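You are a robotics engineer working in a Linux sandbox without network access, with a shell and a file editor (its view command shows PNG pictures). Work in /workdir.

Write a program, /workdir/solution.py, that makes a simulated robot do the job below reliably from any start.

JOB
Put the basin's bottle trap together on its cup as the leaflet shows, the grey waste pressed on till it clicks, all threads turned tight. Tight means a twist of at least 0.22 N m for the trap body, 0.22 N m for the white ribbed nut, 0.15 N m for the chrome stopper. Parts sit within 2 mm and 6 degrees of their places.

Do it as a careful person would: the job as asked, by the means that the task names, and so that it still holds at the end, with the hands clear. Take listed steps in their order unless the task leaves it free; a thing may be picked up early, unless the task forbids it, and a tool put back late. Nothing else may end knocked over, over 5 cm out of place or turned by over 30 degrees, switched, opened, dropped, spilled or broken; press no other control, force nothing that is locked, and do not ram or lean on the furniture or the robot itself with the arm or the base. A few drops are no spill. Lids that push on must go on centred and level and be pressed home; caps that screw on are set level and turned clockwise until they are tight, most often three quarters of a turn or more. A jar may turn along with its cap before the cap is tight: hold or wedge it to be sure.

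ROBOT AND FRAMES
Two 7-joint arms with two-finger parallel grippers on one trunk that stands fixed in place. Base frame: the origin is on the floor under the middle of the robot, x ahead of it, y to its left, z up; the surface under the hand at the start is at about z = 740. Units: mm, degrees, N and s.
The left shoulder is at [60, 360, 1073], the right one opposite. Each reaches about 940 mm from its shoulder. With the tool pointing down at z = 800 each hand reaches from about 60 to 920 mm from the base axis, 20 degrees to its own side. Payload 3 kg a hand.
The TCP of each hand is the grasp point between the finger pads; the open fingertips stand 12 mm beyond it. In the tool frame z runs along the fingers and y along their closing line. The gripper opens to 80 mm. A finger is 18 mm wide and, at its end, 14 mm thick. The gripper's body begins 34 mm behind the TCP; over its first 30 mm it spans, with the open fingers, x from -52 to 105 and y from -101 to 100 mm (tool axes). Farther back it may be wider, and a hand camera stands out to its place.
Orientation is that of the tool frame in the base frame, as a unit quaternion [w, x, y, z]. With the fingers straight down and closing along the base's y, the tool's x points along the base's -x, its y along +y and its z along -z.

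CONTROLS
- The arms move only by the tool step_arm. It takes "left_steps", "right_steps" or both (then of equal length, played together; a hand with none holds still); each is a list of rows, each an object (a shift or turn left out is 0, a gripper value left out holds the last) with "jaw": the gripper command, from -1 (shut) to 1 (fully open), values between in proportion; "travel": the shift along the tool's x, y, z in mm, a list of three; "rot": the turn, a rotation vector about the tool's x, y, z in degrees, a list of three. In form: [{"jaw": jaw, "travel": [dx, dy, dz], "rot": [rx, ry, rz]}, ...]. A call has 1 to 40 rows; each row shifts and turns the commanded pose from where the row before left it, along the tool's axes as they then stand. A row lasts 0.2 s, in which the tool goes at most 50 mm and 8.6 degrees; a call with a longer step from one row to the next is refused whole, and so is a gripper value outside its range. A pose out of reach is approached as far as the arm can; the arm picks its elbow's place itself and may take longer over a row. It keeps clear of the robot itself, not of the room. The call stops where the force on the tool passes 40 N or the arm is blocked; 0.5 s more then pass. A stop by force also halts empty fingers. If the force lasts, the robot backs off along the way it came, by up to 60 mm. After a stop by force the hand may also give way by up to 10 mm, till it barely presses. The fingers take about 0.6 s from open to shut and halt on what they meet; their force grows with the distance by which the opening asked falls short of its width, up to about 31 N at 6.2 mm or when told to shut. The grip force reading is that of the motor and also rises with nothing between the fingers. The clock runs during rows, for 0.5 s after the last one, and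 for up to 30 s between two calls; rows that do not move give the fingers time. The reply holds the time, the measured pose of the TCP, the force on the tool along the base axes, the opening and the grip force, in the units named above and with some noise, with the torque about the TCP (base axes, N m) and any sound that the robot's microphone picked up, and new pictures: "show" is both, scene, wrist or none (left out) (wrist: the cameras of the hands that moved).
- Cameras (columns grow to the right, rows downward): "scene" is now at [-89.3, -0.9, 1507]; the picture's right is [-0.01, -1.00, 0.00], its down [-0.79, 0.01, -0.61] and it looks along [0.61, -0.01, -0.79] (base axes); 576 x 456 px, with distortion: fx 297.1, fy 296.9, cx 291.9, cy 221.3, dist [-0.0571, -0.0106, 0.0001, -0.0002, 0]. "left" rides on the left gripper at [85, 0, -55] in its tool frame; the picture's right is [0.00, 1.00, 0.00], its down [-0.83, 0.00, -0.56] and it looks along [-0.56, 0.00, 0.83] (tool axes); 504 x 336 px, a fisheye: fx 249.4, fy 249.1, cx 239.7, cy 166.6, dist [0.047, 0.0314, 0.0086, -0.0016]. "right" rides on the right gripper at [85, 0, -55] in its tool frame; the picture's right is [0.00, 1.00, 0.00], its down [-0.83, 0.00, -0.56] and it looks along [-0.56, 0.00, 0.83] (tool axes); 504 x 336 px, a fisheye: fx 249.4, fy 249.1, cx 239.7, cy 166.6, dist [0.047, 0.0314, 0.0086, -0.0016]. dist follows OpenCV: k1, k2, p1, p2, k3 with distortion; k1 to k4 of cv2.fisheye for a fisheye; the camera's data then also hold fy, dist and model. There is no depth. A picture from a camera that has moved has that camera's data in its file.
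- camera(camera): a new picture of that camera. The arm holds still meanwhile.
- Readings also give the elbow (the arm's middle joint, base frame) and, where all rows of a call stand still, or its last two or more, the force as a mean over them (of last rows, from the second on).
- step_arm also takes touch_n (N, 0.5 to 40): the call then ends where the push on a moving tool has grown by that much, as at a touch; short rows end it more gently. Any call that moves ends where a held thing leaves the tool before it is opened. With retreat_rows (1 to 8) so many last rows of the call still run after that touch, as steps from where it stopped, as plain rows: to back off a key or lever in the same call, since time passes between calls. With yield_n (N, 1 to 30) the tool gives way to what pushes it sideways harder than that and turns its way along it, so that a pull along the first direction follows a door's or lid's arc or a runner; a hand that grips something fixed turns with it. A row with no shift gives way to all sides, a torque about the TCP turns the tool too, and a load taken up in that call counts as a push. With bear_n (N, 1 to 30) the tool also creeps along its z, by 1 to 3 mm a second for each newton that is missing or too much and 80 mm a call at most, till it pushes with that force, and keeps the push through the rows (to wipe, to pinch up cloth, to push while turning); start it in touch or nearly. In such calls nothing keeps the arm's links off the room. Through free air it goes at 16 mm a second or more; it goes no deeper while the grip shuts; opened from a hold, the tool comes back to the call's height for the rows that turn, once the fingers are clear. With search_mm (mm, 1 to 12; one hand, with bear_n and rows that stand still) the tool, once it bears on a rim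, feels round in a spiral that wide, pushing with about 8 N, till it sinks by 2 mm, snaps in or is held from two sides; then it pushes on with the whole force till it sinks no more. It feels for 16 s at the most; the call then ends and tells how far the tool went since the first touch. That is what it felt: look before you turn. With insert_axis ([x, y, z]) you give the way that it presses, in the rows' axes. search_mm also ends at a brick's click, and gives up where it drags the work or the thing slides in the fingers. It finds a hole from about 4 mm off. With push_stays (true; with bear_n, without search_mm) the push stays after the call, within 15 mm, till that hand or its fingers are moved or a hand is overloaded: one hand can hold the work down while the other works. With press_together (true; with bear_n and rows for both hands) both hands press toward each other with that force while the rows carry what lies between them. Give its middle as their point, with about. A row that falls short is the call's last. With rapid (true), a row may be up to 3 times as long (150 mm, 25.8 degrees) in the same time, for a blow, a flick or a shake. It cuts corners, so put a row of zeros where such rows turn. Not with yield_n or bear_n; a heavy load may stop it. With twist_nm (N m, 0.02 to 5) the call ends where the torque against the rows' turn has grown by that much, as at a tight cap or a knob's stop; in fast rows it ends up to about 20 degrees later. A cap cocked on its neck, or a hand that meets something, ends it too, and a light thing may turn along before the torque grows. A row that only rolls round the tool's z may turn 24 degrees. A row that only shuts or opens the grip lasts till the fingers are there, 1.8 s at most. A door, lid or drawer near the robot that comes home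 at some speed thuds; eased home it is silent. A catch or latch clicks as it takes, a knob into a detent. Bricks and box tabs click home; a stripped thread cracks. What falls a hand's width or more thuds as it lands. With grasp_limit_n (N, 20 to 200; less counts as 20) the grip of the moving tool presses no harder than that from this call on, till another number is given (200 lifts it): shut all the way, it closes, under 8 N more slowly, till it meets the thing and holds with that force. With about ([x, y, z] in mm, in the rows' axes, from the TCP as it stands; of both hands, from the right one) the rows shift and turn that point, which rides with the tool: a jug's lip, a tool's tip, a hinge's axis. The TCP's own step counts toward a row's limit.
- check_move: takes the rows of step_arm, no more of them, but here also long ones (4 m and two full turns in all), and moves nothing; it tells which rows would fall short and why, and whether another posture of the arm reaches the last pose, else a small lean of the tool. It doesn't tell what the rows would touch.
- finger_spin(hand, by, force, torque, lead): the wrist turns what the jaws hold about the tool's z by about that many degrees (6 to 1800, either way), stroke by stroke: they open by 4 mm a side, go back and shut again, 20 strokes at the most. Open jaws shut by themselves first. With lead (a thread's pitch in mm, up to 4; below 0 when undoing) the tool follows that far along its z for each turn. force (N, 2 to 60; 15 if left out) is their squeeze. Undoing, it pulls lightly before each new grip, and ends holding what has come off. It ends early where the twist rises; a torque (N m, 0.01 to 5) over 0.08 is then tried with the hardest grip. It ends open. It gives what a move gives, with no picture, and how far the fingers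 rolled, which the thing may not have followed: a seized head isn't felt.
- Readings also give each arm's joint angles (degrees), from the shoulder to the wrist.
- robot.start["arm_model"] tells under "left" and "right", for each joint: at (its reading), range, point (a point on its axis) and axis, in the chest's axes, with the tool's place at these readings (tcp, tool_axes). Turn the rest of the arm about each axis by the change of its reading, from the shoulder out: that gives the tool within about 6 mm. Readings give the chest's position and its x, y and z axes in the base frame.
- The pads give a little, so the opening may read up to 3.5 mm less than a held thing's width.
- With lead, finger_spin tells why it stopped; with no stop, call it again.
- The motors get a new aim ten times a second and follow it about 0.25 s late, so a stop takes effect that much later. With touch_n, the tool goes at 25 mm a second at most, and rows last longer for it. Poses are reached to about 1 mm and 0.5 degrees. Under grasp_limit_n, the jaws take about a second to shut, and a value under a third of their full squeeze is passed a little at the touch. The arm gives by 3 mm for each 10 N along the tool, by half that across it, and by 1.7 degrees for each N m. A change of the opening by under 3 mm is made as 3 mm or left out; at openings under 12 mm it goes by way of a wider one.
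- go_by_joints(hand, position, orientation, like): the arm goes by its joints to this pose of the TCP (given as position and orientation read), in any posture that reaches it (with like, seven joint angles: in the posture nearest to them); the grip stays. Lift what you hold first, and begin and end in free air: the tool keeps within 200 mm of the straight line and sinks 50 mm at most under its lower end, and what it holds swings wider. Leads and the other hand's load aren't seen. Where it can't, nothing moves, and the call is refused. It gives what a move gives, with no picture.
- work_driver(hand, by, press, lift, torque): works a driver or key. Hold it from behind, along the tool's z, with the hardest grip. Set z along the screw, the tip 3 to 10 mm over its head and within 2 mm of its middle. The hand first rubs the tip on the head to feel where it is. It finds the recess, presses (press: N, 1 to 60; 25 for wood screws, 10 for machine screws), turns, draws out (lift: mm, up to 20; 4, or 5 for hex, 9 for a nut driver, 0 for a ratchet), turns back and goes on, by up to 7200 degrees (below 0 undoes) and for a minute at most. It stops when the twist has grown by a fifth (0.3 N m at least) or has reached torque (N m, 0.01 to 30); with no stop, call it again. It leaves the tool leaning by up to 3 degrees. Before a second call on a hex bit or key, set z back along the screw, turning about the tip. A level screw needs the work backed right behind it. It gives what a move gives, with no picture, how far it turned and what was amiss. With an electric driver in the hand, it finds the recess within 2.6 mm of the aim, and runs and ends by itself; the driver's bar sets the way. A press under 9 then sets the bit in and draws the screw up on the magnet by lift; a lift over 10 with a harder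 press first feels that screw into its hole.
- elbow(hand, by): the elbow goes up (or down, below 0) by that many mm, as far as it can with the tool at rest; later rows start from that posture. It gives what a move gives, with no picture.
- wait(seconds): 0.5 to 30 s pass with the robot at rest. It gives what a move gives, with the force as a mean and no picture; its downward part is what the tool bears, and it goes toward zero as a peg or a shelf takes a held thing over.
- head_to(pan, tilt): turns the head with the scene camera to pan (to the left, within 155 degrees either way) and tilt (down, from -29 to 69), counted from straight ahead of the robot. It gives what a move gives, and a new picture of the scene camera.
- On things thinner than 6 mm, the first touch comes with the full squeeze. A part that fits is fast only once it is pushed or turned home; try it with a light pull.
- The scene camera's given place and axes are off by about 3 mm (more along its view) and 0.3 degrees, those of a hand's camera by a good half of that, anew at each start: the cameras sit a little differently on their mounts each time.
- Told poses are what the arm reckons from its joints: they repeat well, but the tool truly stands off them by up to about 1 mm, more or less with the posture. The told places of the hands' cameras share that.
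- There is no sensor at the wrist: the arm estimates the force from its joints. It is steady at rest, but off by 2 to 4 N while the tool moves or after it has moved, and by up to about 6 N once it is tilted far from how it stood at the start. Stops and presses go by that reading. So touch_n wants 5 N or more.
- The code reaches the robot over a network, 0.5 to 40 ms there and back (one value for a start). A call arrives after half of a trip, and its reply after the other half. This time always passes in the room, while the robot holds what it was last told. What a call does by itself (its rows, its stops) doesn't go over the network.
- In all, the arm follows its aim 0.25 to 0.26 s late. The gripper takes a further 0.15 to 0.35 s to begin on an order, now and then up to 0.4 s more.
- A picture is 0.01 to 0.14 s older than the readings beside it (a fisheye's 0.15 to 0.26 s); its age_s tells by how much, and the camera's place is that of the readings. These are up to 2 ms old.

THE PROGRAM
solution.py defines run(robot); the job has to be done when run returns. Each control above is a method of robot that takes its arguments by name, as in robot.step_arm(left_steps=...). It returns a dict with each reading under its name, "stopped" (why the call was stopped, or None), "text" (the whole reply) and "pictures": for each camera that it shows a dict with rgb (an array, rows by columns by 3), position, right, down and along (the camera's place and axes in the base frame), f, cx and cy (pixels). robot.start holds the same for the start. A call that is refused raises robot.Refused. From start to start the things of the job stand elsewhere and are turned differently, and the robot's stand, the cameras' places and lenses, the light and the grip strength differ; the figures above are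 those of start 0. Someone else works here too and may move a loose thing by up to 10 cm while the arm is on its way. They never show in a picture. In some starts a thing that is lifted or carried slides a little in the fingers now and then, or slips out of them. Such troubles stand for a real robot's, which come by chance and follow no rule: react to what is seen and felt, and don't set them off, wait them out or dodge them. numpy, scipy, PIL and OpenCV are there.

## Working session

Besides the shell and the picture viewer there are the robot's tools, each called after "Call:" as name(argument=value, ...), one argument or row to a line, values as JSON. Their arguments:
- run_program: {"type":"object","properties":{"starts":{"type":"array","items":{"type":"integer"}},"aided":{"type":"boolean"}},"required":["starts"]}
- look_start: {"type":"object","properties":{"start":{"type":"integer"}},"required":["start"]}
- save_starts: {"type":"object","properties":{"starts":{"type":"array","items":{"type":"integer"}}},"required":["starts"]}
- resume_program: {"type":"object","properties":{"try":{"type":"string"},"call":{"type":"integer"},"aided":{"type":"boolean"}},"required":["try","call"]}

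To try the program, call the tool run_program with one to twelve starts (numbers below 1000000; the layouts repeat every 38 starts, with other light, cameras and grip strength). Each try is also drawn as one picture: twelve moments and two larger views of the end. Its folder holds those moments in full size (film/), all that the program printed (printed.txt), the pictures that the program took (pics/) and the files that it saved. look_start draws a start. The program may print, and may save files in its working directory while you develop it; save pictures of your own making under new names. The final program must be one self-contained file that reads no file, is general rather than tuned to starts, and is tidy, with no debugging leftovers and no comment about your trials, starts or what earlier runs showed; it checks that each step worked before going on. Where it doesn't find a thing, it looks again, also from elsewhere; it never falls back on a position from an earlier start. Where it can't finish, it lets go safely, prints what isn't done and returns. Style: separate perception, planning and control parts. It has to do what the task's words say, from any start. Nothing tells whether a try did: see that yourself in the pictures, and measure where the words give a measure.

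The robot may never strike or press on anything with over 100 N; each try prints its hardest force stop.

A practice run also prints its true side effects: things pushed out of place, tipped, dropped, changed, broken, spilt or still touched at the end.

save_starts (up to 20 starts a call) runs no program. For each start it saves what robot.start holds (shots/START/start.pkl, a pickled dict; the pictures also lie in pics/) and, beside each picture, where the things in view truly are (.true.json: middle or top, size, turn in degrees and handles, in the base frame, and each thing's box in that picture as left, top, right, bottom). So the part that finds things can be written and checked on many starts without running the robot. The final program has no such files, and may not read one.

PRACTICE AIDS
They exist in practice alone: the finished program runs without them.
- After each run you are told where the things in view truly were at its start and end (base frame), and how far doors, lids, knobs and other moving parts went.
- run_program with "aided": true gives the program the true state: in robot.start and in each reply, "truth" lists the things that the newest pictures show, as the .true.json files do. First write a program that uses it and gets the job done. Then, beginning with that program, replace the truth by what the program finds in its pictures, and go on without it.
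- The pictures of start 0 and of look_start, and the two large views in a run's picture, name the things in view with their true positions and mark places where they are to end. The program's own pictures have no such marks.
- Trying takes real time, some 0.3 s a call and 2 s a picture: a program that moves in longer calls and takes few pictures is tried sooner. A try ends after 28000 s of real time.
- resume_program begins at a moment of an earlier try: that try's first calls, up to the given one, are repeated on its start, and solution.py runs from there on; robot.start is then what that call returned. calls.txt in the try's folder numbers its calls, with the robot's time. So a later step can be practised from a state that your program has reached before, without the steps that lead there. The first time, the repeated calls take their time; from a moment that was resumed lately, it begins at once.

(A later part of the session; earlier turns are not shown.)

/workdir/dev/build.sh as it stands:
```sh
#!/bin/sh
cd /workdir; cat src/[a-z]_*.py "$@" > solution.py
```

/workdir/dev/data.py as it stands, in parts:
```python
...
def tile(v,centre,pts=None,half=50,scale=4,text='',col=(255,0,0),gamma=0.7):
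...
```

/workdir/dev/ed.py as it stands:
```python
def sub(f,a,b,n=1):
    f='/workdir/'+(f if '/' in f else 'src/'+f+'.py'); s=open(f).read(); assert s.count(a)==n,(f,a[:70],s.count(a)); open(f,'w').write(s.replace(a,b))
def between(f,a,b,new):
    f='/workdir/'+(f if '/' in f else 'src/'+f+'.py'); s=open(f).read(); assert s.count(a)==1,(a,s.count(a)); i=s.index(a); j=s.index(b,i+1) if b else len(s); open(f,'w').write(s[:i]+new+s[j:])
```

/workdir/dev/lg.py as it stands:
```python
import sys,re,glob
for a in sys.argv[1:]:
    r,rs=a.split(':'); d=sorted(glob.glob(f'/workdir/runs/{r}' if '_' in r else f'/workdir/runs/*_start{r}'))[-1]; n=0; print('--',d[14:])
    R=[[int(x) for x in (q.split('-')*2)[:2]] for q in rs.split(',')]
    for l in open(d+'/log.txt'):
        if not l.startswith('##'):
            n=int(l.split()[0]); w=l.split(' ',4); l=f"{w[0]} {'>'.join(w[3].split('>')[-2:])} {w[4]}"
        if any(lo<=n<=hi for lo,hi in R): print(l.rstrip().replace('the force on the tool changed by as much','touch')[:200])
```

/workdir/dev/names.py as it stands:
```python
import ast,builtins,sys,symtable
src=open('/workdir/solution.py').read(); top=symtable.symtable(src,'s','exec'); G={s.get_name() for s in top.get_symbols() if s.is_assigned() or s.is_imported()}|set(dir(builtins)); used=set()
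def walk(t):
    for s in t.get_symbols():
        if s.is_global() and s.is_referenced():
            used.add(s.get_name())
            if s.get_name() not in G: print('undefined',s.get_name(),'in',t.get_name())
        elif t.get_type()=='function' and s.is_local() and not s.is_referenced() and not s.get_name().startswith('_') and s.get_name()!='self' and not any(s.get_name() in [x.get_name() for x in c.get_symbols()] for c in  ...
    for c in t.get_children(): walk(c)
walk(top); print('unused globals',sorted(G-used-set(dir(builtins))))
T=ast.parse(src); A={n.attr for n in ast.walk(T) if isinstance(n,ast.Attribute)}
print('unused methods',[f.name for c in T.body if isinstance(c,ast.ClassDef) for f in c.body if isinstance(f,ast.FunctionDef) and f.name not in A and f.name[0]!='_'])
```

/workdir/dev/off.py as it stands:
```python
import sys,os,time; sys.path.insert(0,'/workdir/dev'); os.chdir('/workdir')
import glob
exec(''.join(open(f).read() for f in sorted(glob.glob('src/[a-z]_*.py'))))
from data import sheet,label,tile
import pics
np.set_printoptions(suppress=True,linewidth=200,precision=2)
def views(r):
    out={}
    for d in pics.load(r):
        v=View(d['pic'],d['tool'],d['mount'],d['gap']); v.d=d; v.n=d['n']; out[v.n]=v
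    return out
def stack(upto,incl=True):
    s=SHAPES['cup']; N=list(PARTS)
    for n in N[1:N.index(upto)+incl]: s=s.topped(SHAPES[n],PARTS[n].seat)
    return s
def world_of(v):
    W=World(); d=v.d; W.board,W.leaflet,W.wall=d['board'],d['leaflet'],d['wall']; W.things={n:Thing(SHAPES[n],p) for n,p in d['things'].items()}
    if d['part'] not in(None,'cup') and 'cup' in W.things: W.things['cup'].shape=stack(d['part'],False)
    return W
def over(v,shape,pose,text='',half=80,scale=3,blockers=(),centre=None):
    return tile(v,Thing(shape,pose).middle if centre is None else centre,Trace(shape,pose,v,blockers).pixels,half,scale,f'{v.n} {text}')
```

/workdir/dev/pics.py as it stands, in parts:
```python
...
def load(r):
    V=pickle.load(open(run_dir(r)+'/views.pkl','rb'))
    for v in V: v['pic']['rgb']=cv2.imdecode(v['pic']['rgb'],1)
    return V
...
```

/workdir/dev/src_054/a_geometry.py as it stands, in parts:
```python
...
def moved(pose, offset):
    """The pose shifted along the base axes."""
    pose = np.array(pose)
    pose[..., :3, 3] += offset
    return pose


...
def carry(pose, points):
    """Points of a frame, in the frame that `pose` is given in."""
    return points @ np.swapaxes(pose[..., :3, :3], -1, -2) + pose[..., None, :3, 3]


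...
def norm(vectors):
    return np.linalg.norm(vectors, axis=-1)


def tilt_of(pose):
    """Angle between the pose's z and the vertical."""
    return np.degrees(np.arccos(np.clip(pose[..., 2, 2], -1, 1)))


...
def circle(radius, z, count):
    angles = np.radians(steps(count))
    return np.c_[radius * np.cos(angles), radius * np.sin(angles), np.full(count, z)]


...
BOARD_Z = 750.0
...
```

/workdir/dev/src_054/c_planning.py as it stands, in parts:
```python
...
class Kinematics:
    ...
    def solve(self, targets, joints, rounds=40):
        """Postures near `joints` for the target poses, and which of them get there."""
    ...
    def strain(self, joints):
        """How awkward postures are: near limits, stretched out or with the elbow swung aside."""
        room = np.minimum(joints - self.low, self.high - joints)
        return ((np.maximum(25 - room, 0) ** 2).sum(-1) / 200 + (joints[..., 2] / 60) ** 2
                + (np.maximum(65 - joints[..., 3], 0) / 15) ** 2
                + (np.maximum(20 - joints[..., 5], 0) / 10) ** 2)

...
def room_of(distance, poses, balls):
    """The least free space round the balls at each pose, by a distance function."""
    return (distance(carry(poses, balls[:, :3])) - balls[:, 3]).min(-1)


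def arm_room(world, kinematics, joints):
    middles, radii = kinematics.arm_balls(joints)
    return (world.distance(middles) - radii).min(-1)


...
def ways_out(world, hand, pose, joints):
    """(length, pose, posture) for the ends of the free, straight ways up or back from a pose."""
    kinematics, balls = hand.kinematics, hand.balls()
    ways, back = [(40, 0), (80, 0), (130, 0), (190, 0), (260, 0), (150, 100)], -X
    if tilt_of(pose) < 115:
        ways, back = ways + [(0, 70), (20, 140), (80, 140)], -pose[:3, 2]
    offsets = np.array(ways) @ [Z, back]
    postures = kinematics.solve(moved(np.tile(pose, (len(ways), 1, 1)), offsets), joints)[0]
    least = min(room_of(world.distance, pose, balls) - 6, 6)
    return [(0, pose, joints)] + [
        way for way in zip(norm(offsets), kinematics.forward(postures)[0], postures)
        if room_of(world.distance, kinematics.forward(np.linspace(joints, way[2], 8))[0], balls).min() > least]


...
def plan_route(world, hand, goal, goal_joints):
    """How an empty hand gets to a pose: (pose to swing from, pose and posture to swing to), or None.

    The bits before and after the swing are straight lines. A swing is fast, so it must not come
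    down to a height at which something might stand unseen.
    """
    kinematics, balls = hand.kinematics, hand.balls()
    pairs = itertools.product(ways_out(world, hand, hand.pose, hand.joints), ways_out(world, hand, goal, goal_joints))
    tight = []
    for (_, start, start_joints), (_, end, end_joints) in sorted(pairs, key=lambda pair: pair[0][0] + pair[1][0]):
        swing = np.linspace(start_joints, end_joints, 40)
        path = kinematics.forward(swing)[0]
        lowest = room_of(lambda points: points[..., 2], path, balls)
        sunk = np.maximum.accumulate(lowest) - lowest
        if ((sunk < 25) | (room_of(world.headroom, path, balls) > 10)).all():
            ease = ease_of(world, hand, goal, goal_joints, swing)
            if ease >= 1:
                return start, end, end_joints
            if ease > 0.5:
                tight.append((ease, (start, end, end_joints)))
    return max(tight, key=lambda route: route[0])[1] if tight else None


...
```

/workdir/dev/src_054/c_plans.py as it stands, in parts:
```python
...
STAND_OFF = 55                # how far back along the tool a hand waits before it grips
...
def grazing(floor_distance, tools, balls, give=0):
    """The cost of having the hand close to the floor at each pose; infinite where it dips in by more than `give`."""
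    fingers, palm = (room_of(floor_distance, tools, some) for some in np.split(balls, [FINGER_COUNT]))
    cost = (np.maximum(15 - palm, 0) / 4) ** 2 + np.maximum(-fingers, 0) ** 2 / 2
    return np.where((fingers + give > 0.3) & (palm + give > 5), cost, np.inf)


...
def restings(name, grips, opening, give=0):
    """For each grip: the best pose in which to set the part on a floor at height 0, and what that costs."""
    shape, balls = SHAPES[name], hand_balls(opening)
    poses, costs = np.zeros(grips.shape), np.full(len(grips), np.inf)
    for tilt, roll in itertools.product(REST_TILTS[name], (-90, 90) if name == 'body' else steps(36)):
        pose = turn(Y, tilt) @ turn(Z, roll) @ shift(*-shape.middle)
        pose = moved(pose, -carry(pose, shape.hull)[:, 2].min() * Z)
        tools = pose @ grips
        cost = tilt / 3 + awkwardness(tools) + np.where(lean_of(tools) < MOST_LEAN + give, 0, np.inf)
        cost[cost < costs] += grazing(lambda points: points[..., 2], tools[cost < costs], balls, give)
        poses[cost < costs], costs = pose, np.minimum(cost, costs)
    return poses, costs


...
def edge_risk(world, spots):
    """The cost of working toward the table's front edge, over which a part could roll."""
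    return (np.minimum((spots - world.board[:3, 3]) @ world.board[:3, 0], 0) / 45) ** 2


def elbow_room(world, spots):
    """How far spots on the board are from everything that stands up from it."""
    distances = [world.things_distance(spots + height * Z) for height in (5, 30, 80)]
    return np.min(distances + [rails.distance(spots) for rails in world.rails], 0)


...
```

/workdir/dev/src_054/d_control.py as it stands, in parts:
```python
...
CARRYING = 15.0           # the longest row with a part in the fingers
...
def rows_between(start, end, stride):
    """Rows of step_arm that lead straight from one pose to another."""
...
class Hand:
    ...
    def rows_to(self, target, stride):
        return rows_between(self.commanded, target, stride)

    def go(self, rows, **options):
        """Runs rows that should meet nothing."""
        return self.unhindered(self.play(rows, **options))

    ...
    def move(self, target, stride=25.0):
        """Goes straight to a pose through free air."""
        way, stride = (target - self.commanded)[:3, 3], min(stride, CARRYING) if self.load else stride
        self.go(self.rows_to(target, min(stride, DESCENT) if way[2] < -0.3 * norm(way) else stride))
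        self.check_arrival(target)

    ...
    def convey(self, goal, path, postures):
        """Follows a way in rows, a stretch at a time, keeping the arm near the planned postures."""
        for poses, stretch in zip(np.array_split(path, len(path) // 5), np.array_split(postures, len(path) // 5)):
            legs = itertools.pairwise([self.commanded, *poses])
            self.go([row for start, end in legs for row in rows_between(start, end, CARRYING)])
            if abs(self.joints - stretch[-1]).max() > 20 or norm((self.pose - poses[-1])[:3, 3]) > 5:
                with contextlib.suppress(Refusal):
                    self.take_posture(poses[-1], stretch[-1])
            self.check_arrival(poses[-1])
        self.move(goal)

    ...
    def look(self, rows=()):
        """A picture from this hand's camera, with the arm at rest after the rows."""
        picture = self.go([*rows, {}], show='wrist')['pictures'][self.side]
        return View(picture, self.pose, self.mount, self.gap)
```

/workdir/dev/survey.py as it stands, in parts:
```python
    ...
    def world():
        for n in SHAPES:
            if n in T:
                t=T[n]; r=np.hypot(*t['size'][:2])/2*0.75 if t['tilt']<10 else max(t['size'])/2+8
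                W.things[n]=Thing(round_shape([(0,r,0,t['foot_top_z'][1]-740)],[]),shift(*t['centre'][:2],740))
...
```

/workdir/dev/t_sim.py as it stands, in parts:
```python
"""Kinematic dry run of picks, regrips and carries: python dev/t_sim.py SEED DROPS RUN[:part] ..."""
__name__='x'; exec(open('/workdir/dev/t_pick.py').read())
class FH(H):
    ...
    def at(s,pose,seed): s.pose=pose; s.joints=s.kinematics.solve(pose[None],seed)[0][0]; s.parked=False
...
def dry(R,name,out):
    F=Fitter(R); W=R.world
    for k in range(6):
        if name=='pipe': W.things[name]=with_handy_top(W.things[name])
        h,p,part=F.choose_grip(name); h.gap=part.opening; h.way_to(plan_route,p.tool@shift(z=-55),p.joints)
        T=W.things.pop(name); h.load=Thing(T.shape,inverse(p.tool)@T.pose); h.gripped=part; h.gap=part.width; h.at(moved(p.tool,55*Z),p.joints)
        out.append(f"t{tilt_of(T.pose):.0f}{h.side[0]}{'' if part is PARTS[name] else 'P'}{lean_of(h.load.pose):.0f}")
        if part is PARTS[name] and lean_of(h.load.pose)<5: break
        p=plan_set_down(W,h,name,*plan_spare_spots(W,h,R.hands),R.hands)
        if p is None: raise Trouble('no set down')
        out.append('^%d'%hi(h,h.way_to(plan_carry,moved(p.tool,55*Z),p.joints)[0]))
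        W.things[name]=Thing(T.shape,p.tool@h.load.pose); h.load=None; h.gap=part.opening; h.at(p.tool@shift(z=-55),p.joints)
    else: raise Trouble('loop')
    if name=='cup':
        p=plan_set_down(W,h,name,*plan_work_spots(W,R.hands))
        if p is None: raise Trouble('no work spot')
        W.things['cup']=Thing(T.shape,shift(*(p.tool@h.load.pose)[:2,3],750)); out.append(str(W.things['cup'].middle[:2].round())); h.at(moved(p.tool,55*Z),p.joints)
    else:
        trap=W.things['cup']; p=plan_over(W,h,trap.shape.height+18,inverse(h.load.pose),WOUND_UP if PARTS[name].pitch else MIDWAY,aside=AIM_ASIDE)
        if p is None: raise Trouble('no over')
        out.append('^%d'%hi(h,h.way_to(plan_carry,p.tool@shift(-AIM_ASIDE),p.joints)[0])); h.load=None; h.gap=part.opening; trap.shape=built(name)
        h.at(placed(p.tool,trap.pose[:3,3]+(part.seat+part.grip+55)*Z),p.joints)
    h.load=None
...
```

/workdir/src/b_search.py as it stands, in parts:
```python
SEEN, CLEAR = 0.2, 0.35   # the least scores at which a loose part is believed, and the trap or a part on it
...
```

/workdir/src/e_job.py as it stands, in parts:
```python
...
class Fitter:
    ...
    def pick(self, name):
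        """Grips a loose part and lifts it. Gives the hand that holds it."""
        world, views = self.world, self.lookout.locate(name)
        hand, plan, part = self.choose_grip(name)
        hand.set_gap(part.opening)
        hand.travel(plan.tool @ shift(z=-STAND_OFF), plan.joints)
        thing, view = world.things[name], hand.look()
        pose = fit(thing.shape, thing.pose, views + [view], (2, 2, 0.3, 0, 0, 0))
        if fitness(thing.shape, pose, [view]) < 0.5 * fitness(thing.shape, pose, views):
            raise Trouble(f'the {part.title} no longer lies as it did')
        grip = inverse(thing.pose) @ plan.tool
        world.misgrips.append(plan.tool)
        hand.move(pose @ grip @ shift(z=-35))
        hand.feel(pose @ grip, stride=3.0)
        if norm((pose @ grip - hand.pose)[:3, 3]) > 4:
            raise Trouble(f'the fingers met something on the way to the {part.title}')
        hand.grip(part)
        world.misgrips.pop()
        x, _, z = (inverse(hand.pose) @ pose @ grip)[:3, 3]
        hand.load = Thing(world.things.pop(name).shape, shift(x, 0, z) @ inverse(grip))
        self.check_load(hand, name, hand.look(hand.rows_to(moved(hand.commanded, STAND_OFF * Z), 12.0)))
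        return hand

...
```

```bash
cd /workdir && export OMP_NUM_THREADS=1 OPENBLAS_NUM_THREADS=1; PYTHONPATH=dev python - <<'P'
from ed import sub, between
sub('b_search','np.arange(0, 110, self.CELL[2])','np.arange(0, 125, self.CELL[2])')
sub('b_search','SURE = 0.45  ','SURE = 0.5   ')
sub('e_job','''        if score < SEEN:
            return []
        self.world.things[name] =''','''        misgrips = sum(norm(tool[:3, 3] - middle) < 50 for tool in self.world.misgrips)
        if score < min(SEEN + 0.05 * (1 + misgrips), CLEAR):
            return []
        self.world.things[name] =''')
sub('e_job','''        world.misgrips.append(plan.tool)
        hand.move(pose''','''        hand.move(pose''')
sub('e_job','''        thing, view = world.things[name], hand.look()
''','''        world.misgrips.append(plan.tool)      # until it has worked
        thing, view = world.things[name], hand.look()
''')
P
python dev/t_study.py "05[1-4]" body 0.42 > /tmp/a.txt 2>&1 & (python dev/t_study.py "05[1-4]" waste 0.45;python dev/t_study.py "05[2-4]" strainer 0.45)  > /tmp/b.txt 2>&1; wait; cat /tmp/a.txt /tmp/b.txt
```

```text
body good 11 [0.17 0.19 0.35 0.37 0.37 0.39 0.41 0.42 0.43 0.44] far 8 [0.12 0.13 0.16 0.17] BAD [] 11.1s each
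waste good 6 [0.35 0.37 0.38 0.42 0.44 0.44] far 10 [0.15 0.15 0.16 0.18] BAD ['51/9:548 v2 140/73 s0.25 off60', '53/13:573 v2 140/138 s0.24 off64', '53/13:576 v3 140/0 s0.21 off64'] 2.9s each
strainer good 9 [0.4  0.41 0.42 0.43 0.43 0.44 0.44 0.45 0.45] far 1 [0.12] BAD ['52/12:386 v2 0/31 s0.30 off78'] 2.1s each
```

```bash
cd /workdir && export OMP_NUM_THREADS=1 OPENBLAS_NUM_THREADS=1; PYTHONPATH=dev python - <<'P'
from ed import sub, between
sub('c_plans','''def elbow_room(world''','''def plan_lift(world, hand):
    """The poses by which a gripped part is lifted; from near the table's edge it is first brought in, low over the board."""
    balls, middle = hand.balls(), carry(hand.pose, hand.load.middle[None])
    low = moved(hand.commanded, (6 + max(BOARD_Z - room_of(altitude, hand.pose, balls), 0)) * Z)
    ends = moved(low, np.vstack([0 * Z, *(circle(radius, 0, 16) for radius in (40, 70, 100, 130))]))
    tops = moved(ends, (STAND_OFF - 6) * Z)
    paths = np.concatenate([np.linspace(low, ends, 14), np.linspace(ends, tops, 5)])
    room = room_of(world.things_distance, paths, balls).min(0)
    joints, reached = hand.kinematics.solve(ends, hand.joints)
    free = reached & (room >= min(room[0] - 1, 12)) & (room_of(world.floor_distance, paths, balls).min(0) > 3)
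    costs = edge_risk(world, middle + (ends - low)[:, :3, 3]) + norm((ends - low)[:, :3, 3]) / 15
    costs += hand.kinematics.strain(joints)
    best = np.where(free & (arm_room(world, hand.kinematics, joints) > 10), costs, np.inf).argmin()
    return low, ends[best], tops[best]


def elbow_room(world''')
sub('a_geometry','''    """The pose shifted along the base axes."""
    pose = np.array(pose)
    pose[..., :3, 3] += offset
    return pose
''','''    """The pose shifted along the base axes."""
    change = np.zeros(np.shape(offset)[:-1] + (4, 4))
    change[..., :3, 3] = offset
    return pose + change
''')
sub('a_geometry','''def tilt_of(pose):''','''def altitude(points):
    return points[..., 2]


def tilt_of(pose):''')
sub('c_plans','grazing(lambda points: points[..., 2], tools','grazing(altitude, tools')
sub('c_planning','room_of(lambda points: points[..., 2], path, balls)','room_of(altitude, path, balls)')
sub('c_planning','moved(np.tile(pose, (len(ways), 1, 1)), offsets)','moved(pose, offsets)')
sub('d_control','''    def go(self, rows, **options):''','''    def rows_through(self, poses, stride):
        legs = itertools.pairwise([self.commanded, *poses])
        return [row for start, end in legs for row in rows_between(start, end, stride)]

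    def go(self, rows, **options):''')
sub('d_control','''            legs = itertools.pairwise([self.commanded, *poses])
            self.go([row for start, end in legs for row in rows_between(start, end, CARRYING)])
''','''            self.go(self.rows_through(poses, CARRYING))
''')
sub('e_job','hand.look(hand.rows_to(moved(hand.commanded, STAND_OFF * Z), 12.0))','hand.look(hand.rows_through(plan_lift(world, hand), 12.0))')
sub('dev/t_sim.py','h.at(moved(p.tool,55*Z),p.joints)\n        out.append(f"t','h.at(p.tool,p.joints); h.commanded=p.tool; L=plan_lift(W,h); out.append("L%.0f/%.0f/%.0f"%((T.middle-W.board[:3,3])@W.board[:3,0],(L[0]-p.tool)[2,3],(L[1]-L[0])[:3,3]@W.board[:3,0]) if (T.middle-W.board[:3,3])@W.board[:3,0]<-90 or norm((L[1]-L[0])[:3,3])>0 else ""); h.at(L[2],p.joints)\n        out.append(f"t')
P
python dev/t_sim.py 0 0 054_start36 054_start48 054_start34 > /tmp/a.txt 2>&1 & python dev/t_sim.py 0 0 054_start28 054_start37 054_start55 > /tmp/b.txt 2>&1; wait; cat /tmp/a.txt /tmp/b.txt | sed 's/ ([0-9]*s)//g; s/ \^[0-9]*//g'
```

```text
054_start36 cup L-98/7/34 t0r0 [573. 140.] | seal  t0l0 | body  t93l45  t0l0 | pipe  t0l0 | washer  t0l0 | nut  t0l0 | waste L-159/16/82 t18l0 | gasket  t0r0 | strainer  t0l0 | stopper  t0r22  t0r0
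054_start48 cup  t0l0 [542.  51.] | seal  t0l0 | body L-113/14/34 t104r100  t93l45  t0l0 | pipe  t0r0 | washer L-164/17/99 t0r0 | nut  t0l0 | waste  t0l0 | gasket  t0r0 | strainer L-148/15/68 t27r0 | stopper L-152/17/39 t0r8  t0r0
054_start34 cup L-108/7/40 t0r0 [533.  49.] | seal  t0r0 | body  t93r45  t0r0 | pipe  t0r0 | washer  t17r0 | nut  t12l0 | waste L-123/7/28 t0l0 | gasket  t0r0 | strainer  t0l0 | stopper  t0r0
054_start28 cup  t0l0 [645.  79.] | seal  t0l0 | body  t88l38  t0l0 | pipe L-164/17/40 t0l0 | washer L-124/7/39 t0l0 | nut L-102/7/40 t0l0 | waste  t0l0 | gasket  t0r0 | strainer  t31l15  t0l0 | stopper  t0lP20  t0l0
054_start37 cup  t0l0 [ 539. -189.] | seal  t0l0 | body  t93l45  t0l0 | pipe  t0r0 | washer  t0r0 | nut L-159/17/35 t14l0 | waste L-157/17/70 t19r0 | gasket  t0r0 | strainer  t29r37  t0r0 | stopper  t0r0
054_start55 cup  t0l0 [ 581. -129.] | seal  t0l0 | body  t93l90  t93l45  t0l0 | pipe  t0r0 | washer  t21r7  t0r0 | nut  t22l0 | waste  t0r0 | gasket  t0r0 | strainer  t0l0 | stopper L-159/17/40 t0l0
```

```bash
cd /workdir && rm -rf dev/src_055 && cp -r src dev/src_055 && sh dev/build.sh dev/dbg.py && python dev/names.py | grep -v "unused local"; python -c "import ast;ast.parse(open('solution.py').read())"
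```

```text
undefined STATE in _resume
unused globals []
unused methods []
```

Call:
run_program(
  starts=[76,40,69,70,73,74,62,47,49,54,60,57],
  aided=true,
)

```text
start 76: the program ran to its end; ended at 1598 s after 872 calls; force stops 0; side effects: none; picture: runs/055_start76/film.png
truly, at the start (base frame, mm): trap cup middle [539.0, -2.0, 776.0], turned -110.0 degrees; red seal middle [440.0, 163.0, 760.0], turned -84.0 degrees; chrome pipe middle [354.0, 48.0, 786.0], turned 3.0 degrees; blue washer middle [464.0, -305.0, 754.0], turned 38.0 degrees; black gasket middle [619.0, -231.0, 761.0], turned -84.0 degrees; chrome strainer middle [579.0, 98.0, 756.0], turned 99.0 degrees; trap body middle [421.0, 367.0, 767.0], turned 9.0 degrees; white ribbed nut middle [466.0, 247.0, 761.0], turned -176.0 degrees; grey waste middle [638.0, -52.0, 775.0], turned -110.0 degrees; chrome stopper middle [529.0, -144.0, 762.0], turned 76.0 degrees; trap parts board middle [524.0, 21.0, 749.0], turned -84.0 degrees; trap leaflet middle [854.0, -34.0, 873.0], turned -85.0 degrees
truly, at the end (base frame, mm): trap cup middle [449.0, -1.0, 776.0], turned 175.0 degrees; red seal middle [449.0, -2.0, 788.0], turned -140.0 degrees; chrome pipe middle [449.0, -2.0, 877.0], turned -77.0 degrees; black gasket middle [449.0, -1.0, 937.0], turned 78.0 degrees; chrome strainer middle [448.0, -1.0, 938.0], turned -151.0 degrees; trap body middle [459.0, -12.0, 833.0], turned -45.0 degrees; white ribbed nut middle [449.0, -1.0, 877.0], turned -121.0 degrees; grey waste middle [449.0, -1.0, 930.0], turned -35.0 degrees; chrome stopper middle [449.0, -1.0, 956.0], turned 6.0 degrees
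35 While fitting the trap cup: the left hand was stopped: stopped in row 5 (left hand): the held thing left the tool; the commanded pose is now the measured one.
168 While fitting the trap body: the right hand was stopped: stopped in row 8 (right hand): the held thing left the tool; the commanded pose is now the measured one.
330 While fitting the blue washer: the right hand was stopped: stopped in row 4 (right hand): the held thing left the tool; the commanded pose is now the measured one.
361 While fitting the blue washer: the blue washer caught on the rim.
398 While fitting the blue washer: the blue washer caught on the rim.
870 The trap is put together.
calls 872 pictures 156 cpu 160

start 40: the program ran to its end; ended at 1518 s after 808 calls; force stops 0; side effects: none; picture: runs/055_start40/film.png
truly, at the start (base frame, mm): trap cup middle [675.0, 121.0, 776.0], turned 145.0 degrees; red seal middle [575.0, 238.0, 760.0], turned -82.0 degrees; chrome pipe middle [537.0, 17.0, 796.0], turned 50.0 degrees; blue washer middle [578.0, -99.0, 754.0], turned -128.0 degrees; black gasket middle [768.0, -150.0, 761.0], turned -82.0 degrees; chrome strainer middle [766.0, 195.0, 756.0], turned -151.0 degrees; trap body middle [794.0, 311.0, 771.0], turned 41.0 degrees; white ribbed nut middle [526.0, 392.0, 761.0], turned -169.0 degrees; grey waste middle [792.0, -62.0, 775.0], turned -78.0 degrees; chrome stopper middle [499.0, 137.0, 752.0], turned 3.0 degrees; trap parts board middle [664.0, 99.0, 749.0], turned -82.0 degrees
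truly, at the end (base frame, mm): trap cup middle [659.0, 35.0, 776.0], turned 145.0 degrees; red seal middle [659.0, 34.0, 788.0], turned -139.0 degrees; chrome pipe middle [659.0, 34.0, 877.0], turned 157.0 degrees; black gasket middle [659.0, 34.0, 937.0], turned 70.0 degrees; chrome strainer middle [659.0, 35.0, 938.0], turned -117.0 degrees; trap body middle [668.0, 47.0, 833.0], turned 52.0 degrees; white ribbed nut middle [659.0, 35.0, 877.0], turned -38.0 degrees; grey waste middle [659.0, 35.0, 930.0], turned -39.0 degrees; chrome stopper middle [659.0, 35.0, 956.0], turned -172.0 degrees
635 While fitting the chrome stopper: the left hand was stopped: stopped in row 6 (left hand): the held thing left the tool; the commanded pose is now the measured one.
806 The trap is put together.
calls 808 pictures 144 cpu 165

start 69: the program ran to its end; ended at 1352 s after 724 calls; force stops 0; side effects: none; picture: runs/055_start69/film.png
truly, at the start (base frame, mm): trap cup middle [618.0, 29.0, 776.0], turned 138.0 degrees; red seal middle [553.0, 143.0, 760.0], turned -87.0 degrees; chrome pipe middle [771.0, -110.0, 796.0], turned 73.0 degrees; blue washer middle [474.0, 15.0, 750.0], turned -123.0 degrees; black gasket middle [715.0, -259.0, 761.0], turned -87.0 degrees; chrome strainer middle [622.0, -152.0, 756.0], turned 101.0 degrees; trap body middle [647.0, 325.0, 774.0], turned -43.0 degrees; white ribbed nut middle [752.0, 97.0, 761.0], turned 0.0 degrees; grey waste middle [584.0, -305.0, 775.0], turned -167.0 degrees; chrome stopper middle [638.0, 124.0, 762.0], turned -160.0 degrees; trap parts board middle [631.0, -3.0, 749.0], turned -87.0 degrees
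truly, at the end (base frame, mm): trap cup middle [672.0, -21.0, 776.0], turned 53.0 degrees; red seal middle [672.0, -21.0, 788.0], turned 127.0 degrees; chrome pipe middle [673.0, -21.0, 877.0], turned -49.0 degrees; black gasket middle [672.0, -20.0, 937.0], turned 51.0 degrees; chrome strainer middle [672.0, -21.0, 938.0], turned 174.0 degrees; trap body middle [687.0, -25.0, 833.0], turned -16.0 degrees; white ribbed nut middle [672.0, -21.0, 877.0], turned -6.0 degrees; grey waste middle [672.0, -21.0, 930.0], turned -32.0 degrees; chrome stopper middle [672.0, -21.0, 956.0], turned -170.0 degrees
722 The trap is put together.
calls 724 pictures 130 cpu 137

start 70: the program ran to its end; ended at 1548 s after 807 calls; force stops 0; side effects: none; picture: runs/055_start70/film.png
truly, at the start (base frame, mm): trap cup middle [495.0, -69.0, 776.0], turned 108.0 degrees; red seal middle [473.0, 142.0, 760.0], turned -85.0 degrees; chrome pipe middle [510.0, -407.0, 755.0], turned 104.0 degrees; blue washer middle [722.0, -248.0, 754.0], turned 14.0 degrees; black gasket middle [649.0, -254.0, 761.0], turned -85.0 degrees; chrome strainer middle [654.0, 40.0, 756.0], turned 14.0 degrees; trap body middle [566.0, 212.0, 775.0], turned 18.0 degrees; white ribbed nut middle [422.0, 334.0, 757.0], turned -144.0 degrees; grey waste middle [416.0, -248.0, 770.0], turned 27.0 degrees; chrome stopper middle [493.0, -186.0, 762.0], turned -154.0 degrees; trap leaflet middle [918.0, 123.0, 873.0], turned -75.0 degrees; trap parts board middle [556.0, -1.0, 749.0], turned -85.0 degrees
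truly, at the end (base frame, mm): trap cup middle [637.0, -105.0, 776.0], turned -156.0 degrees; chrome pipe middle [637.0, -105.0, 877.0], turned -32.0 degrees; black gasket middle [637.0, -105.0, 937.0], turned 57.0 degrees; chrome strainer middle [637.0, -105.0, 938.0], turned -118.0 degrees; trap body middle [627.0, -94.0, 833.0], turned 132.0 degrees; white ribbed nut middle [637.0, -105.0, 877.0], turned 71.0 degrees; grey waste middle [637.0, -105.0, 930.0], turned -60.0 degrees; chrome stopper middle [637.0, -105.0, 956.0], turned 147.0 degrees
354 While fitting the blue washer: the blue washer caught on the rim.
805 The trap is put together.
calls 807 pictures 146 cpu 178

start 73: the program ran to its end; ended at 1924 s after 1035 calls; force stops 1, the hardest at 40 N; side effects: none; picture: runs/055_start73/film.png
truly, at the start (base frame, mm): trap cup middle [604.0, -28.0, 776.0], turned -98.0 degrees; red seal middle [613.0, 44.0, 760.0], turned -101.0 degrees; chrome pipe middle [814.0, -333.0, 756.0], turned 85.0 degrees; blue washer middle [775.0, -274.0, 751.0], turned -139.0 degrees; black gasket middle [673.0, -385.0, 761.0], turned -101.0 degrees; chrome strainer middle [594.0, 163.0, 756.0], turned -113.0 degrees; trap body middle [738.0, -174.0, 775.0], turned -4.0 degrees; white ribbed nut middle [629.0, 243.0, 757.0], turned 51.0 degrees; grey waste middle [481.0, -317.0, 775.0], turned 8.0 degrees; chrome stopper middle [552.0, -255.0, 762.0], turned -42.0 degrees; trap parts board middle [653.0, -117.0, 749.0], turned -101.0 degrees
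truly, at the end (base frame, mm): trap cup middle [614.0, -86.0, 776.0], turned -180.0 degrees; red seal middle [613.0, -86.0, 788.0], turned -156.0 degrees; chrome pipe middle [614.0, -86.0, 877.0], turned -105.0 degrees; black gasket middle [613.0, -85.0, 937.0], turned 93.0 degrees; chrome strainer middle [614.0, -86.0, 938.0], turned 132.0 degrees; trap body middle [607.0, -72.0, 833.0], turned 116.0 degrees; white ribbed nut middle [613.0, -85.0, 877.0], turned -73.0 degrees; grey waste middle [613.0, -85.0, 930.0], turned 71.0 degrees; chrome stopper middle [613.0, -85.0, 956.0], turned 19.0 degrees
225 While fitting the trap body: the right hand was stopped: stopped in row 5 (right hand): the held thing left the tool; the commanded pose is now the measured one.
425 While fitting the blue washer: the right hand was stopped: stopped in row 5 (right hand): the held thing left the tool; the commanded pose is now the measured one.
774 While fitting the chrome stopper: the right hand was stopped: stopped in row 6 (right hand): the held thing left the tool; the commanded pose is now the measured one.
844 While fitting the chrome stopper: the chrome stopper is not on the trap.
1033 The trap is put together.
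calls 1035 pictures 189 cpu 164

start 74: the program ran to its end; ended at 1514 s after 803 calls; force stops 1, the hardest at 40 N; side effects: none; picture: runs/055_start74/film.png
truly, at the start (base frame, mm): trap cup middle [562.0, 155.0, 776.0], turned -77.0 degrees; red seal middle [557.0, 312.0, 760.0], turned -77.0 degrees; chrome pipe middle [718.0, 159.0, 796.0], turned -119.0 degrees; blue washer middle [701.0, -12.0, 754.0], turned -168.0 degrees; black gasket middle [782.0, -58.0, 761.0], turned -77.0 degrees; chrome strainer middle [732.0, 257.0, 756.0], turned -166.0 degrees; trap body middle [637.0, 494.0, 775.0], turned -120.0 degrees; white ribbed nut middle [719.0, 420.0, 761.0], turned -68.0 degrees; grey waste middle [531.0, 16.0, 770.0], turned 83.0 degrees; chrome stopper middle [836.0, -9.0, 762.0], turned -87.0 degrees; trap parts board middle [658.0, 180.0, 749.0], turned -77.0 degrees
truly, at the end (base frame, mm): trap cup middle [588.0, 149.0, 776.0], turned 96.0 degrees; chrome pipe middle [588.0, 149.0, 877.0], turned -140.0 degrees; black gasket middle [588.0, 149.0, 937.0], turned -75.0 degrees; chrome strainer middle [588.0, 149.0, 938.0], turned 45.0 degrees; trap body middle [577.0, 138.0, 833.0], turned -133.0 degrees; white ribbed nut middle [588.0, 149.0, 877.0], turned 137.0 degrees; grey waste middle [588.0, 149.0, 930.0], turned -83.0 degrees; chrome stopper middle [588.0, 149.0, 956.0], turned 64.0 degrees
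66 While fitting the red seal: the left hand was stopped: stopped in row 2 (left hand): the held thing left the tool; the commanded pose is now the measured one.
173 While fitting the trap body: the trap body no longer lies as it did.
801 The trap is put together.
calls 803 pictures 149 cpu 202

start 62: the program ran to its end; ended at 1538 s after 821 calls; force stops 0; side effects: none; picture: runs/055_start62/film.png
truly, at the start (base frame, mm): trap cup middle [610.0, -205.0, 776.0], turned 16.0 degrees; red seal middle [632.0, -46.0, 760.0], turned -101.0 degrees; chrome pipe middle [513.0, -189.0, 786.0], turned -130.0 degrees; blue washer middle [828.0, -187.0, 751.0], turned 175.0 degrees; black gasket middle [690.0, -475.0, 761.0], turned -101.0 degrees; chrome strainer middle [550.0, -109.0, 756.0], turned 84.0 degrees; trap body middle [783.0, 114.0, 771.0], turned -76.0 degrees; white ribbed nut middle [568.0, 33.0, 759.0], turned -39.0 degrees; grey waste middle [805.0, -362.0, 765.0], turned 165.0 degrees; chrome stopper middle [732.0, -147.0, 762.0], turned 106.0 degrees; trap parts board middle [672.0, -206.0, 749.0], turned -101.0 degrees
truly, at the end (base frame, mm): trap cup middle [679.0, 65.0, 776.0], turned -58.0 degrees; red seal middle [680.0, 65.0, 788.0], turned 149.0 degrees; chrome pipe middle [679.0, 65.0, 877.0], turned -87.0 degrees; blue washer middle [679.0, 65.0, 879.0], turned 38.0 degrees; black gasket middle [680.0, 65.0, 937.0], turned 2.0 degrees; chrome strainer middle [679.0, 65.0, 938.0], turned 139.0 degrees; trap body middle [675.0, 79.0, 833.0], turned 106.0 degrees; white ribbed nut middle [679.0, 65.0, 877.0], turned -100.0 degrees; grey waste middle [679.0, 65.0, 930.0], turned -73.0 degrees; chrome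 stopper middle [679.0, 65.0, 956.0], turned 32.0 degrees
255 While fitting the chrome pipe: the right hand was stopped: stopped in row 9 (right hand): the held thing left the tool; the commanded pose is now the measured one.
296 While fitting the chrome pipe: the left hand was stopped: stopped in row 6 (left hand): the held thing left the tool; the commanded pose is now the measured one.
819 The trap is put together.
calls 821 pictures 150 cpu 147

start 47: the program ran to its end; ended at 1790 s after 958 calls; force stops 0; side effects: none; picture: runs/055_start47/film.png
truly, at the start (base frame, mm): trap cup middle [571.0, 76.0, 776.0], turned 141.0 degrees; red seal middle [466.0, 178.0, 760.0], turned -82.0 degrees; chrome pipe middle [726.0, -23.0, 786.0], turned -147.0 degrees; blue washer middle [732.0, -131.0, 751.0], turned 165.0 degrees; black gasket middle [663.0, -208.0, 761.0], turned -82.0 degrees; chrome strainer middle [401.0, 363.0, 751.0], turned -141.0 degrees; trap body middle [609.0, 337.0, 775.0], turned -158.0 degrees; white ribbed nut middle [429.0, 31.0, 761.0], turned -96.0 degrees; grey waste middle [513.0, -258.0, 775.0], turned 5.0 degrees; chrome stopper middle [524.0, 259.0, 762.0], turned -101.0 degrees; trap parts board middle [557.0, 39.0, 749.0], turned -82.0 degrees; trap leaflet middle [909.0, 56.0, 873.0], turned -86.0 degrees
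truly, at the end (base frame, mm): trap cup middle [563.0, -9.0, 776.0], turned 59.0 degrees; red seal middle [563.0, -10.0, 788.0], turned -138.0 degrees; chrome pipe middle [564.0, -9.0, 877.0], turned 23.0 degrees; black gasket middle [564.0, -9.0, 937.0], turned 72.0 degrees; chrome strainer middle [564.0, -9.0, 938.0], turned 142.0 degrees; trap body middle [575.0, -19.0, 833.0], turned -41.0 degrees; white ribbed nut middle [563.0, -9.0, 877.0], turned 90.0 degrees; grey waste middle [563.0, -9.0, 930.0], turned -4.0 degrees; chrome stopper middle [563.0, -9.0, 956.0], turned 152.0 degrees
239 While fitting the trap body: the left hand was stopped: stopped in row 5 (left hand): the held thing left the tool; the commanded pose is now the measured one.
365 While fitting the chrome pipe: the chrome pipe caught on the rim.
371 While fitting the chrome pipe: the right hand was stopped: stopped in row 4 (right hand): the held thing left the tool; the commanded pose is now the measured one.
441 While fitting the blue washer: the blue washer no longer lies as it did.
474 While fitting the blue washer: the right hand was stopped: stopped in row 7 (right hand): the held thing left the tool; the commanded pose is now the measured one.
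541 While fitting the white ribbed nut: the left hand was stopped: stopped in row 7 (left hand): the held thing left the tool; the commanded pose is now the measured one.
831 While fitting the chrome stopper: the left hand was stopped: stopped in row 3 (left hand): the held thing left the tool; the commanded pose is now the measured one.
955 The trap is put together.
calls 958 pictures 175 cpu 199

start 49: the program ran to its end; ended at 1406 s after 740 calls; force stops 0; side effects: none; picture: runs/055_start49/film.png
truly, at the start (base frame, mm): trap cup middle [500.0, 80.0, 776.0], turned -106.0 degrees; red seal middle [455.0, 236.0, 760.0], turned -84.0 degrees; chrome pipe middle [539.0, -16.0, 796.0], turned 144.0 degrees; blue washer middle [629.0, -76.0, 754.0], turned 82.0 degrees; black gasket middle [641.0, -155.0, 761.0], turned -84.0 degrees; chrome strainer middle [644.0, 345.0, 756.0], turned 91.0 degrees; trap body middle [533.0, 381.0, 775.0], turned 87.0 degrees; white ribbed nut middle [386.0, 86.0, 757.0], turned -128.0 degrees; grey waste middle [724.0, -103.0, 770.0], turned 158.0 degrees; chrome stopper middle [622.0, 57.0, 762.0], turned -32.0 degrees; trap parts board middle [542.0, 95.0, 749.0], turned -84.0 degrees
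truly, at the end (base frame, mm): trap cup middle [562.0, 189.0, 776.0], turned -14.0 degrees; red seal middle [562.0, 189.0, 788.0], turned 53.0 degrees; chrome pipe middle [563.0, 189.0, 877.0], turned 68.0 degrees; black gasket middle [562.0, 189.0, 937.0], turned 174.0 degrees; chrome strainer middle [562.0, 189.0, 938.0], turned -101.0 degrees; trap body middle [549.0, 181.0, 833.0], turned -148.0 degrees; white ribbed nut middle [562.0, 189.0, 877.0], turned 175.0 degrees; grey waste middle [562.0, 189.0, 930.0], turned 53.0 degrees; chrome stopper middle [562.0, 189.0, 956.0], turned -91.0 degrees
117 While fitting the trap body: the trap body no longer lies as it did.
162 While fitting the trap body: the trap body no longer lies as it did.
593 While fitting the chrome strainer: the left hand was stopped: stopped in row 1 (left hand): the held thing left the tool; the commanded pose is now the measured one.
738 The trap is put together.
calls 740 pictures 138 cpu 143

start 54: the program ran to its end; ended at 1124 s after 511 calls; force stops 0; side effects: none; picture: runs/055_start54/film.png
truly, at the start (base frame, mm): trap cup middle [667.0, 2.0, 776.0], turned 153.0 degrees; red seal middle [593.0, 211.0, 760.0], turned -80.0 degrees; chrome pipe middle [872.0, 10.0, 786.0], turned 47.0 degrees; blue washer middle [573.0, 80.0, 754.0], turned -71.0 degrees; black gasket middle [802.0, -168.0, 761.0], turned -80.0 degrees; chrome strainer middle [616.0, 436.0, 746.0], turned 12.0 degrees; trap body middle [830.0, 163.0, 772.0], turned 10.0 degrees; white ribbed nut middle [698.0, 305.0, 761.0], turned -178.0 degrees; grey waste middle [550.0, -46.0, 770.0], turned -76.0 degrees; chrome stopper middle [856.0, -250.0, 752.0], turned 32.0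 degrees; trap parts board middle [688.0, 76.0, 749.0], turned -80.0 degrees
truly, at the end (base frame, mm): trap cup middle [671.0, -6.0, 776.0], turned 153.0 degrees; red seal middle [664.0, 16.0, 783.0], turned -12.0 degrees; chrome pipe middle [872.0, 10.0, 786.0], turned 47.0 degrees; blue washer middle [573.0, 80.0, 754.0], turned -71.0 degrees; black gasket middle [802.0, -168.0, 761.0], turned -80.0 degrees; chrome strainer middle [616.0, 436.0, 746.0], turned 12.0 degrees; trap body middle [830.0, 163.0, 772.0], turned 10.0 degrees; white ribbed nut middle [698.0, 305.0, 761.0], turned -178.0 degrees; grey waste middle [550.0, -46.0, 770.0], turned -76.0 degrees; chrome stopper middle [856.0, -250.0, 752.0], turned 32.0 degrees
truly, parts that move: entrance handle turns from 0 (shut) to 35 (open) degrees: -0 at the start, -0 to -0 on the way, -0 at the end
62 While fitting the red seal: the left hand was stopped: stopped in row 5 (left hand): the held thing left the tool; the commanded pose is now the measured one.
96 While fitting the red seal: the right hand was stopped: stopped in row 1 (right hand): the held thing left the tool; the commanded pose is now the measured one.
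121 While fitting the red seal: the red seal does not go home.
177 While fitting the red seal: the red seal is nowhere to be seen.
222 While fitting the red seal: the red seal is nowhere to be seen.
265 While fitting the red seal: the red seal is nowhere to be seen.
305 While fitting the red seal: the red seal is nowhere to be seen.
345 While fitting the red seal: the red seal is nowhere to be seen.
384 While fitting the red seal: the red seal is nowhere to be seen.
428 While fitting the red seal: the red seal is nowhere to be seen.
466 While fitting the red seal: the red seal is nowhere to be seen.
509 While fitting the red seal: the red seal is nowhere to be seen.
510 Stopped, because the red seal could not be fitted. Not fitted: red seal, trap body, chrome pipe, blue washer, white ribbed nut, grey waste, black gasket, chrome strainer, chrome stopper.
calls 511 pictures 173 cpu 292

start 60: the program ran to its end; ended at 1446 s after 759 calls; force stops 0; side effects: none; picture: runs/055_start60/film.png
truly, at the start (base frame, mm): trap cup middle [478.0, 25.0, 776.0], turned 106.0 degrees; red seal middle [486.0, 130.0, 760.0], turned -85.0 degrees; chrome pipe middle [406.0, -29.0, 786.0], turned 29.0 degrees; blue washer middle [737.0, -215.0, 751.0], turned -140.0 degrees; black gasket middle [661.0, -267.0, 761.0], turned -85.0 degrees; chrome strainer middle [444.0, 326.0, 747.0], turned 81.0 degrees; trap body middle [692.0, 207.0, 770.0], turned 162.0 degrees; white ribbed nut middle [586.0, 177.0, 761.0], turned 174.0 degrees; grey waste middle [786.0, -106.0, 761.0], turned 36.0 degrees; chrome stopper middle [633.0, -169.0, 762.0], turned 6.0 degrees; trap parts board middle [569.0, -14.0, 749.0], turned -85.0 degrees
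truly, at the end (base frame, mm): trap cup middle [619.0, 13.0, 776.0], turned 44.0 degrees; red seal middle [619.0, 12.0, 788.0], turned -117.0 degrees; chrome pipe middle [620.0, 13.0, 877.0], turned -83.0 degrees; black gasket middle [619.0, 13.0, 937.0], turned 65.0 degrees; chrome strainer middle [619.0, 14.0, 938.0], turned 5.0 degrees; trap body middle [619.0, 28.0, 833.0], turned 92.0 degrees; white ribbed nut middle [619.0, 13.0, 877.0], turned 117.0 degrees; grey waste middle [619.0, 13.0, 930.0], turned -99.0 degrees; chrome stopper middle [619.0, 13.0, 956.0], turned -73.0 degrees
757 The trap is put together.
calls 759 pictures 137 cpu 154

start 57: the program ran to its end; ended at 1466 s after 781 calls; force stops 0; side effects: none; picture: runs/055_start57/film.png
truly, at the start (base frame, mm): trap cup middle [507.0, -123.0, 776.0], turned -65.0 degrees; red seal middle [500.0, 5.0, 760.0], turned -101.0 degrees; chrome pipe middle [428.0, -410.0, 796.0], turned -110.0 degrees; blue washer middle [389.0, -465.0, 754.0], turned 130.0 degrees; black gasket middle [560.0, -424.0, 761.0], turned -101.0 degrees; chrome strainer middle [618.0, 51.0, 756.0], turned 163.0 degrees; trap body middle [678.0, -208.0, 771.0], turned -69.0 degrees; white ribbed nut middle [418.0, 48.0, 757.0], turned -51.0 degrees; grey waste middle [501.0, -294.0, 775.0], turned 167.0 degrees; chrome stopper middle [421.0, -169.0, 762.0], turned -117.0 degrees; trap parts board middle [541.0, -156.0, 749.0], turned -101.0 degrees; trap leaflet middle [906.0, -260.0, 873.0], turned -119.0 degrees
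truly, at the end (base frame, mm): trap cup middle [571.0, -112.0, 776.0], turned -135.0 degrees; red seal middle [572.0, -113.0, 788.0], turned 167.0 degrees; chrome pipe middle [571.0, -113.0, 877.0], turned 31.0 degrees; black gasket middle [570.0, -112.0, 937.0], turned -34.0 degrees; chrome strainer middle [572.0, -113.0, 938.0], turned -75.0 degrees; trap body middle [563.0, -100.0, 833.0], turned 122.0 degrees; white ribbed nut middle [571.0, -112.0, 877.0], turned -92.0 degrees; grey waste middle [571.0, -112.0, 930.0], turned 10.0 degrees; chrome stopper middle [571.0, -112.0, 956.0], turned 64.0 degrees
335 While fitting the white ribbed nut: the right hand was stopped: stopped in row 17 (right hand): the held thing left the tool; the commanded pose is now the measured one.
465 While fitting the grey waste: the right hand was stopped: stopped in row 8 (right hand): the held thing left the tool; the commanded pose is now the measured one.
778 The trap is put together.
calls 781 pictures 142 cpu 146
```

```bash
cd /workdir; cat > dev/lq.sh <<'P'
#!/bin/sh
# compact log: lq.sh START:a-b
python /workdir/dev/lg.py "$@" | grep -v "take_posture\|swing>move\|set_gap\|align>move\|BEGIN" | sed 's/ Tz[^ ]*//; s/ q[0-9]*\/[-0-9]*//; s/z\[750, 802\] t0 y[-0-9]*//; s/  */ /g; s/While fitting the//; s/the held thing left the tool; the comman/LEFT/' | cut -c1-150
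P
sh dev/lq.sh 54:61-135 | sed 's/F\[[^]]*\] //'
```

```text
-- 055_start54
61 travel>convey l [617.5 190.5 827.6] g5.0/17
62 travel>convey l [641.6 134.1 827.3] g0.0/22 STOP LEFT
##  red seal: the left hand was stopped: stopped in row 5 (left hand): LEFTded pose is now the measured one.
64 free_hand>feel l [641.3 134.8 882.0] g16.0/0
70 look_at>look r [617.4 93.9 851.9] g80.0/0 |seal [602, 125] z[750, 755] t0 y-101 |cup [671, -6] 
72 look_at>look r [606.8 128.0 851.7] g80.0/0 |seal [602, 125] z[750, 755] t0 y-101 |cup [671, -6] 
## study_part 0.77 at[601.3 126. 752.5] tilt 0
76 pick>look r [592.1 148.6 818.2] g15.5/0 |seal [602, 125] z[750, 755] t0 y-101 |cup [671, -6] 
77 pick>move r [591.8 148.0 798.8] g15.5/0
78 pick>feel r [592.2 148.2 763.5] g15.5/0
80 pick>look r [592.2 148.4 820.0] g4.8/17 |seal [602, 124] z[806, 811] t0 y-102 |cup [671, -6] 
## find_load d[ 0.2 -0.5 -0. ] at[ 0. -24.7 13.5] lean 0.0 fit 0.76
81 travel>convey r [601.1 131.9 820.3] g4.8/18
82 travel>convey r [612.9 110.0 820.9] g4.8/17
83 travel>convey r [625.3 88.3 819.8] g4.8/17
84 travel>convey r [639.2 66.0 839.8] g4.8/17
85 travel>convey r [654.2 43.1 840.3] g4.8/17
86 convey>move r [654.2 43.0 833.6] g4.8/17
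87 take_aim>look r [654.1 42.9 833.6] g4.8/17 |seal [679, 38] z[820, 825] t0 y-42 |cup [671, -6] 
## find_load d[-0.1 -0. -0. ] at[ -0. -24.7 13.5] lean 0.0 fit 0.71
## find_top 0.67 at[671.4 -5. ] d[-0.5 0.3]
88 take_aim>move r [647.9 -1.8 833.6] g4.8/17
90 bring_over>align r [647.7 -1.5 818.1] g4.8/17
92 bring_over>align r [646.5 -2.3 817.8] g4.8/17
94 bring_over>align r [646.8 -1.7 818.3] g4.8/17
96 bring_over>align r [644.0 2.8 827.0] g0.0/0 STOP LEFT
##  red seal: the right hand was stopped: stopped in row 1 (right hand): LEFTded pose is now the measured one.
98 free_hand>feel r [644.2 2.7 881.8] g16.0/0
100 look_at>look r [670.4 -9.2 879.6] g16.0/0 |seal [669, 0] z[781, 818] t27 y-40 |cup [671, -6] 
102 look_at>look r [676.0 -5.7 879.2] g16.0/0 |seal [669, 0] z[781, 818] t27 y-40 |cup [671, -6] 
## find_trap 0.63 at[671.3 -5.3] d[-0.1 -0.3] yaw 90
## inspect seal 0.96 [ 5.1 2.3 11.1] 27.1
107 come_over>align r [671.1 -5.3 829.3] g70.0/0
## aligned 0 [-0.16 -0.04] [0. 0.]
108 take_off>feel r [668.1 0.6 809.8] g70.0/0
109 take_off>grip r [668.0 0.6 809.9] g53.2/28
110 seat>take_off r [668.1 0.7 828.3] g40.5/0 STOP LEFT
111 take_off>move r [668.6 0.5 863.3] g40.5/0
112 travel>convey r [672.3 -19.3 857.2] g40.5/0
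113 travel>convey r [676.7 -43.8 857.1] g40.5/0
114 travel>convey r [680.4 -67.8 857.8] g40.5/0
115 travel>convey r [684.9 -93.2 816.9] g40.5/0
116 travel>convey r [689.0 -118.0 816.5] g40.5/0
117 convey>move r [689.1 -118.1 816.5] g40.5/0
118 rise>move r [688.6 -117.4 781.1] g40.5/0
119 press>feel r [689.2 -118.3 765.1] g40.5/0 STOP touch
121 take_off>set_down r [699.0 -141.3 814.0] g68.5/0
##  red seal: the red seal does not go home.
122 free_hand>feel r [709.1 -164.8 862.8] g68.5/0
129 look_at>look l [677.0 -92.8 854.2] g80.0/0 |seal [664, 16] z[749, 818] t76 y-12 |cup [671, -6] 
131 look_at>look l [667.4 -126.4 854.3] g80.0/0 |seal [664, 16] z[749, 818] t76 y-12 |cup [671, -6] 
## study_part 0.04 at[ 697. -119.9 760.5] tilt 0
133 look_at>look l [684.8 -116.6 972.5] g80.0/0 |seal [664, 16] z[749, 818] t76 y-12 |cup [671, -6] 
135 look_at>look l [642.9 -112.6 968.1] g80.0/0 |seal [664, 16] z[749, 818] t76 y-12 |cup [671, -6] 
```

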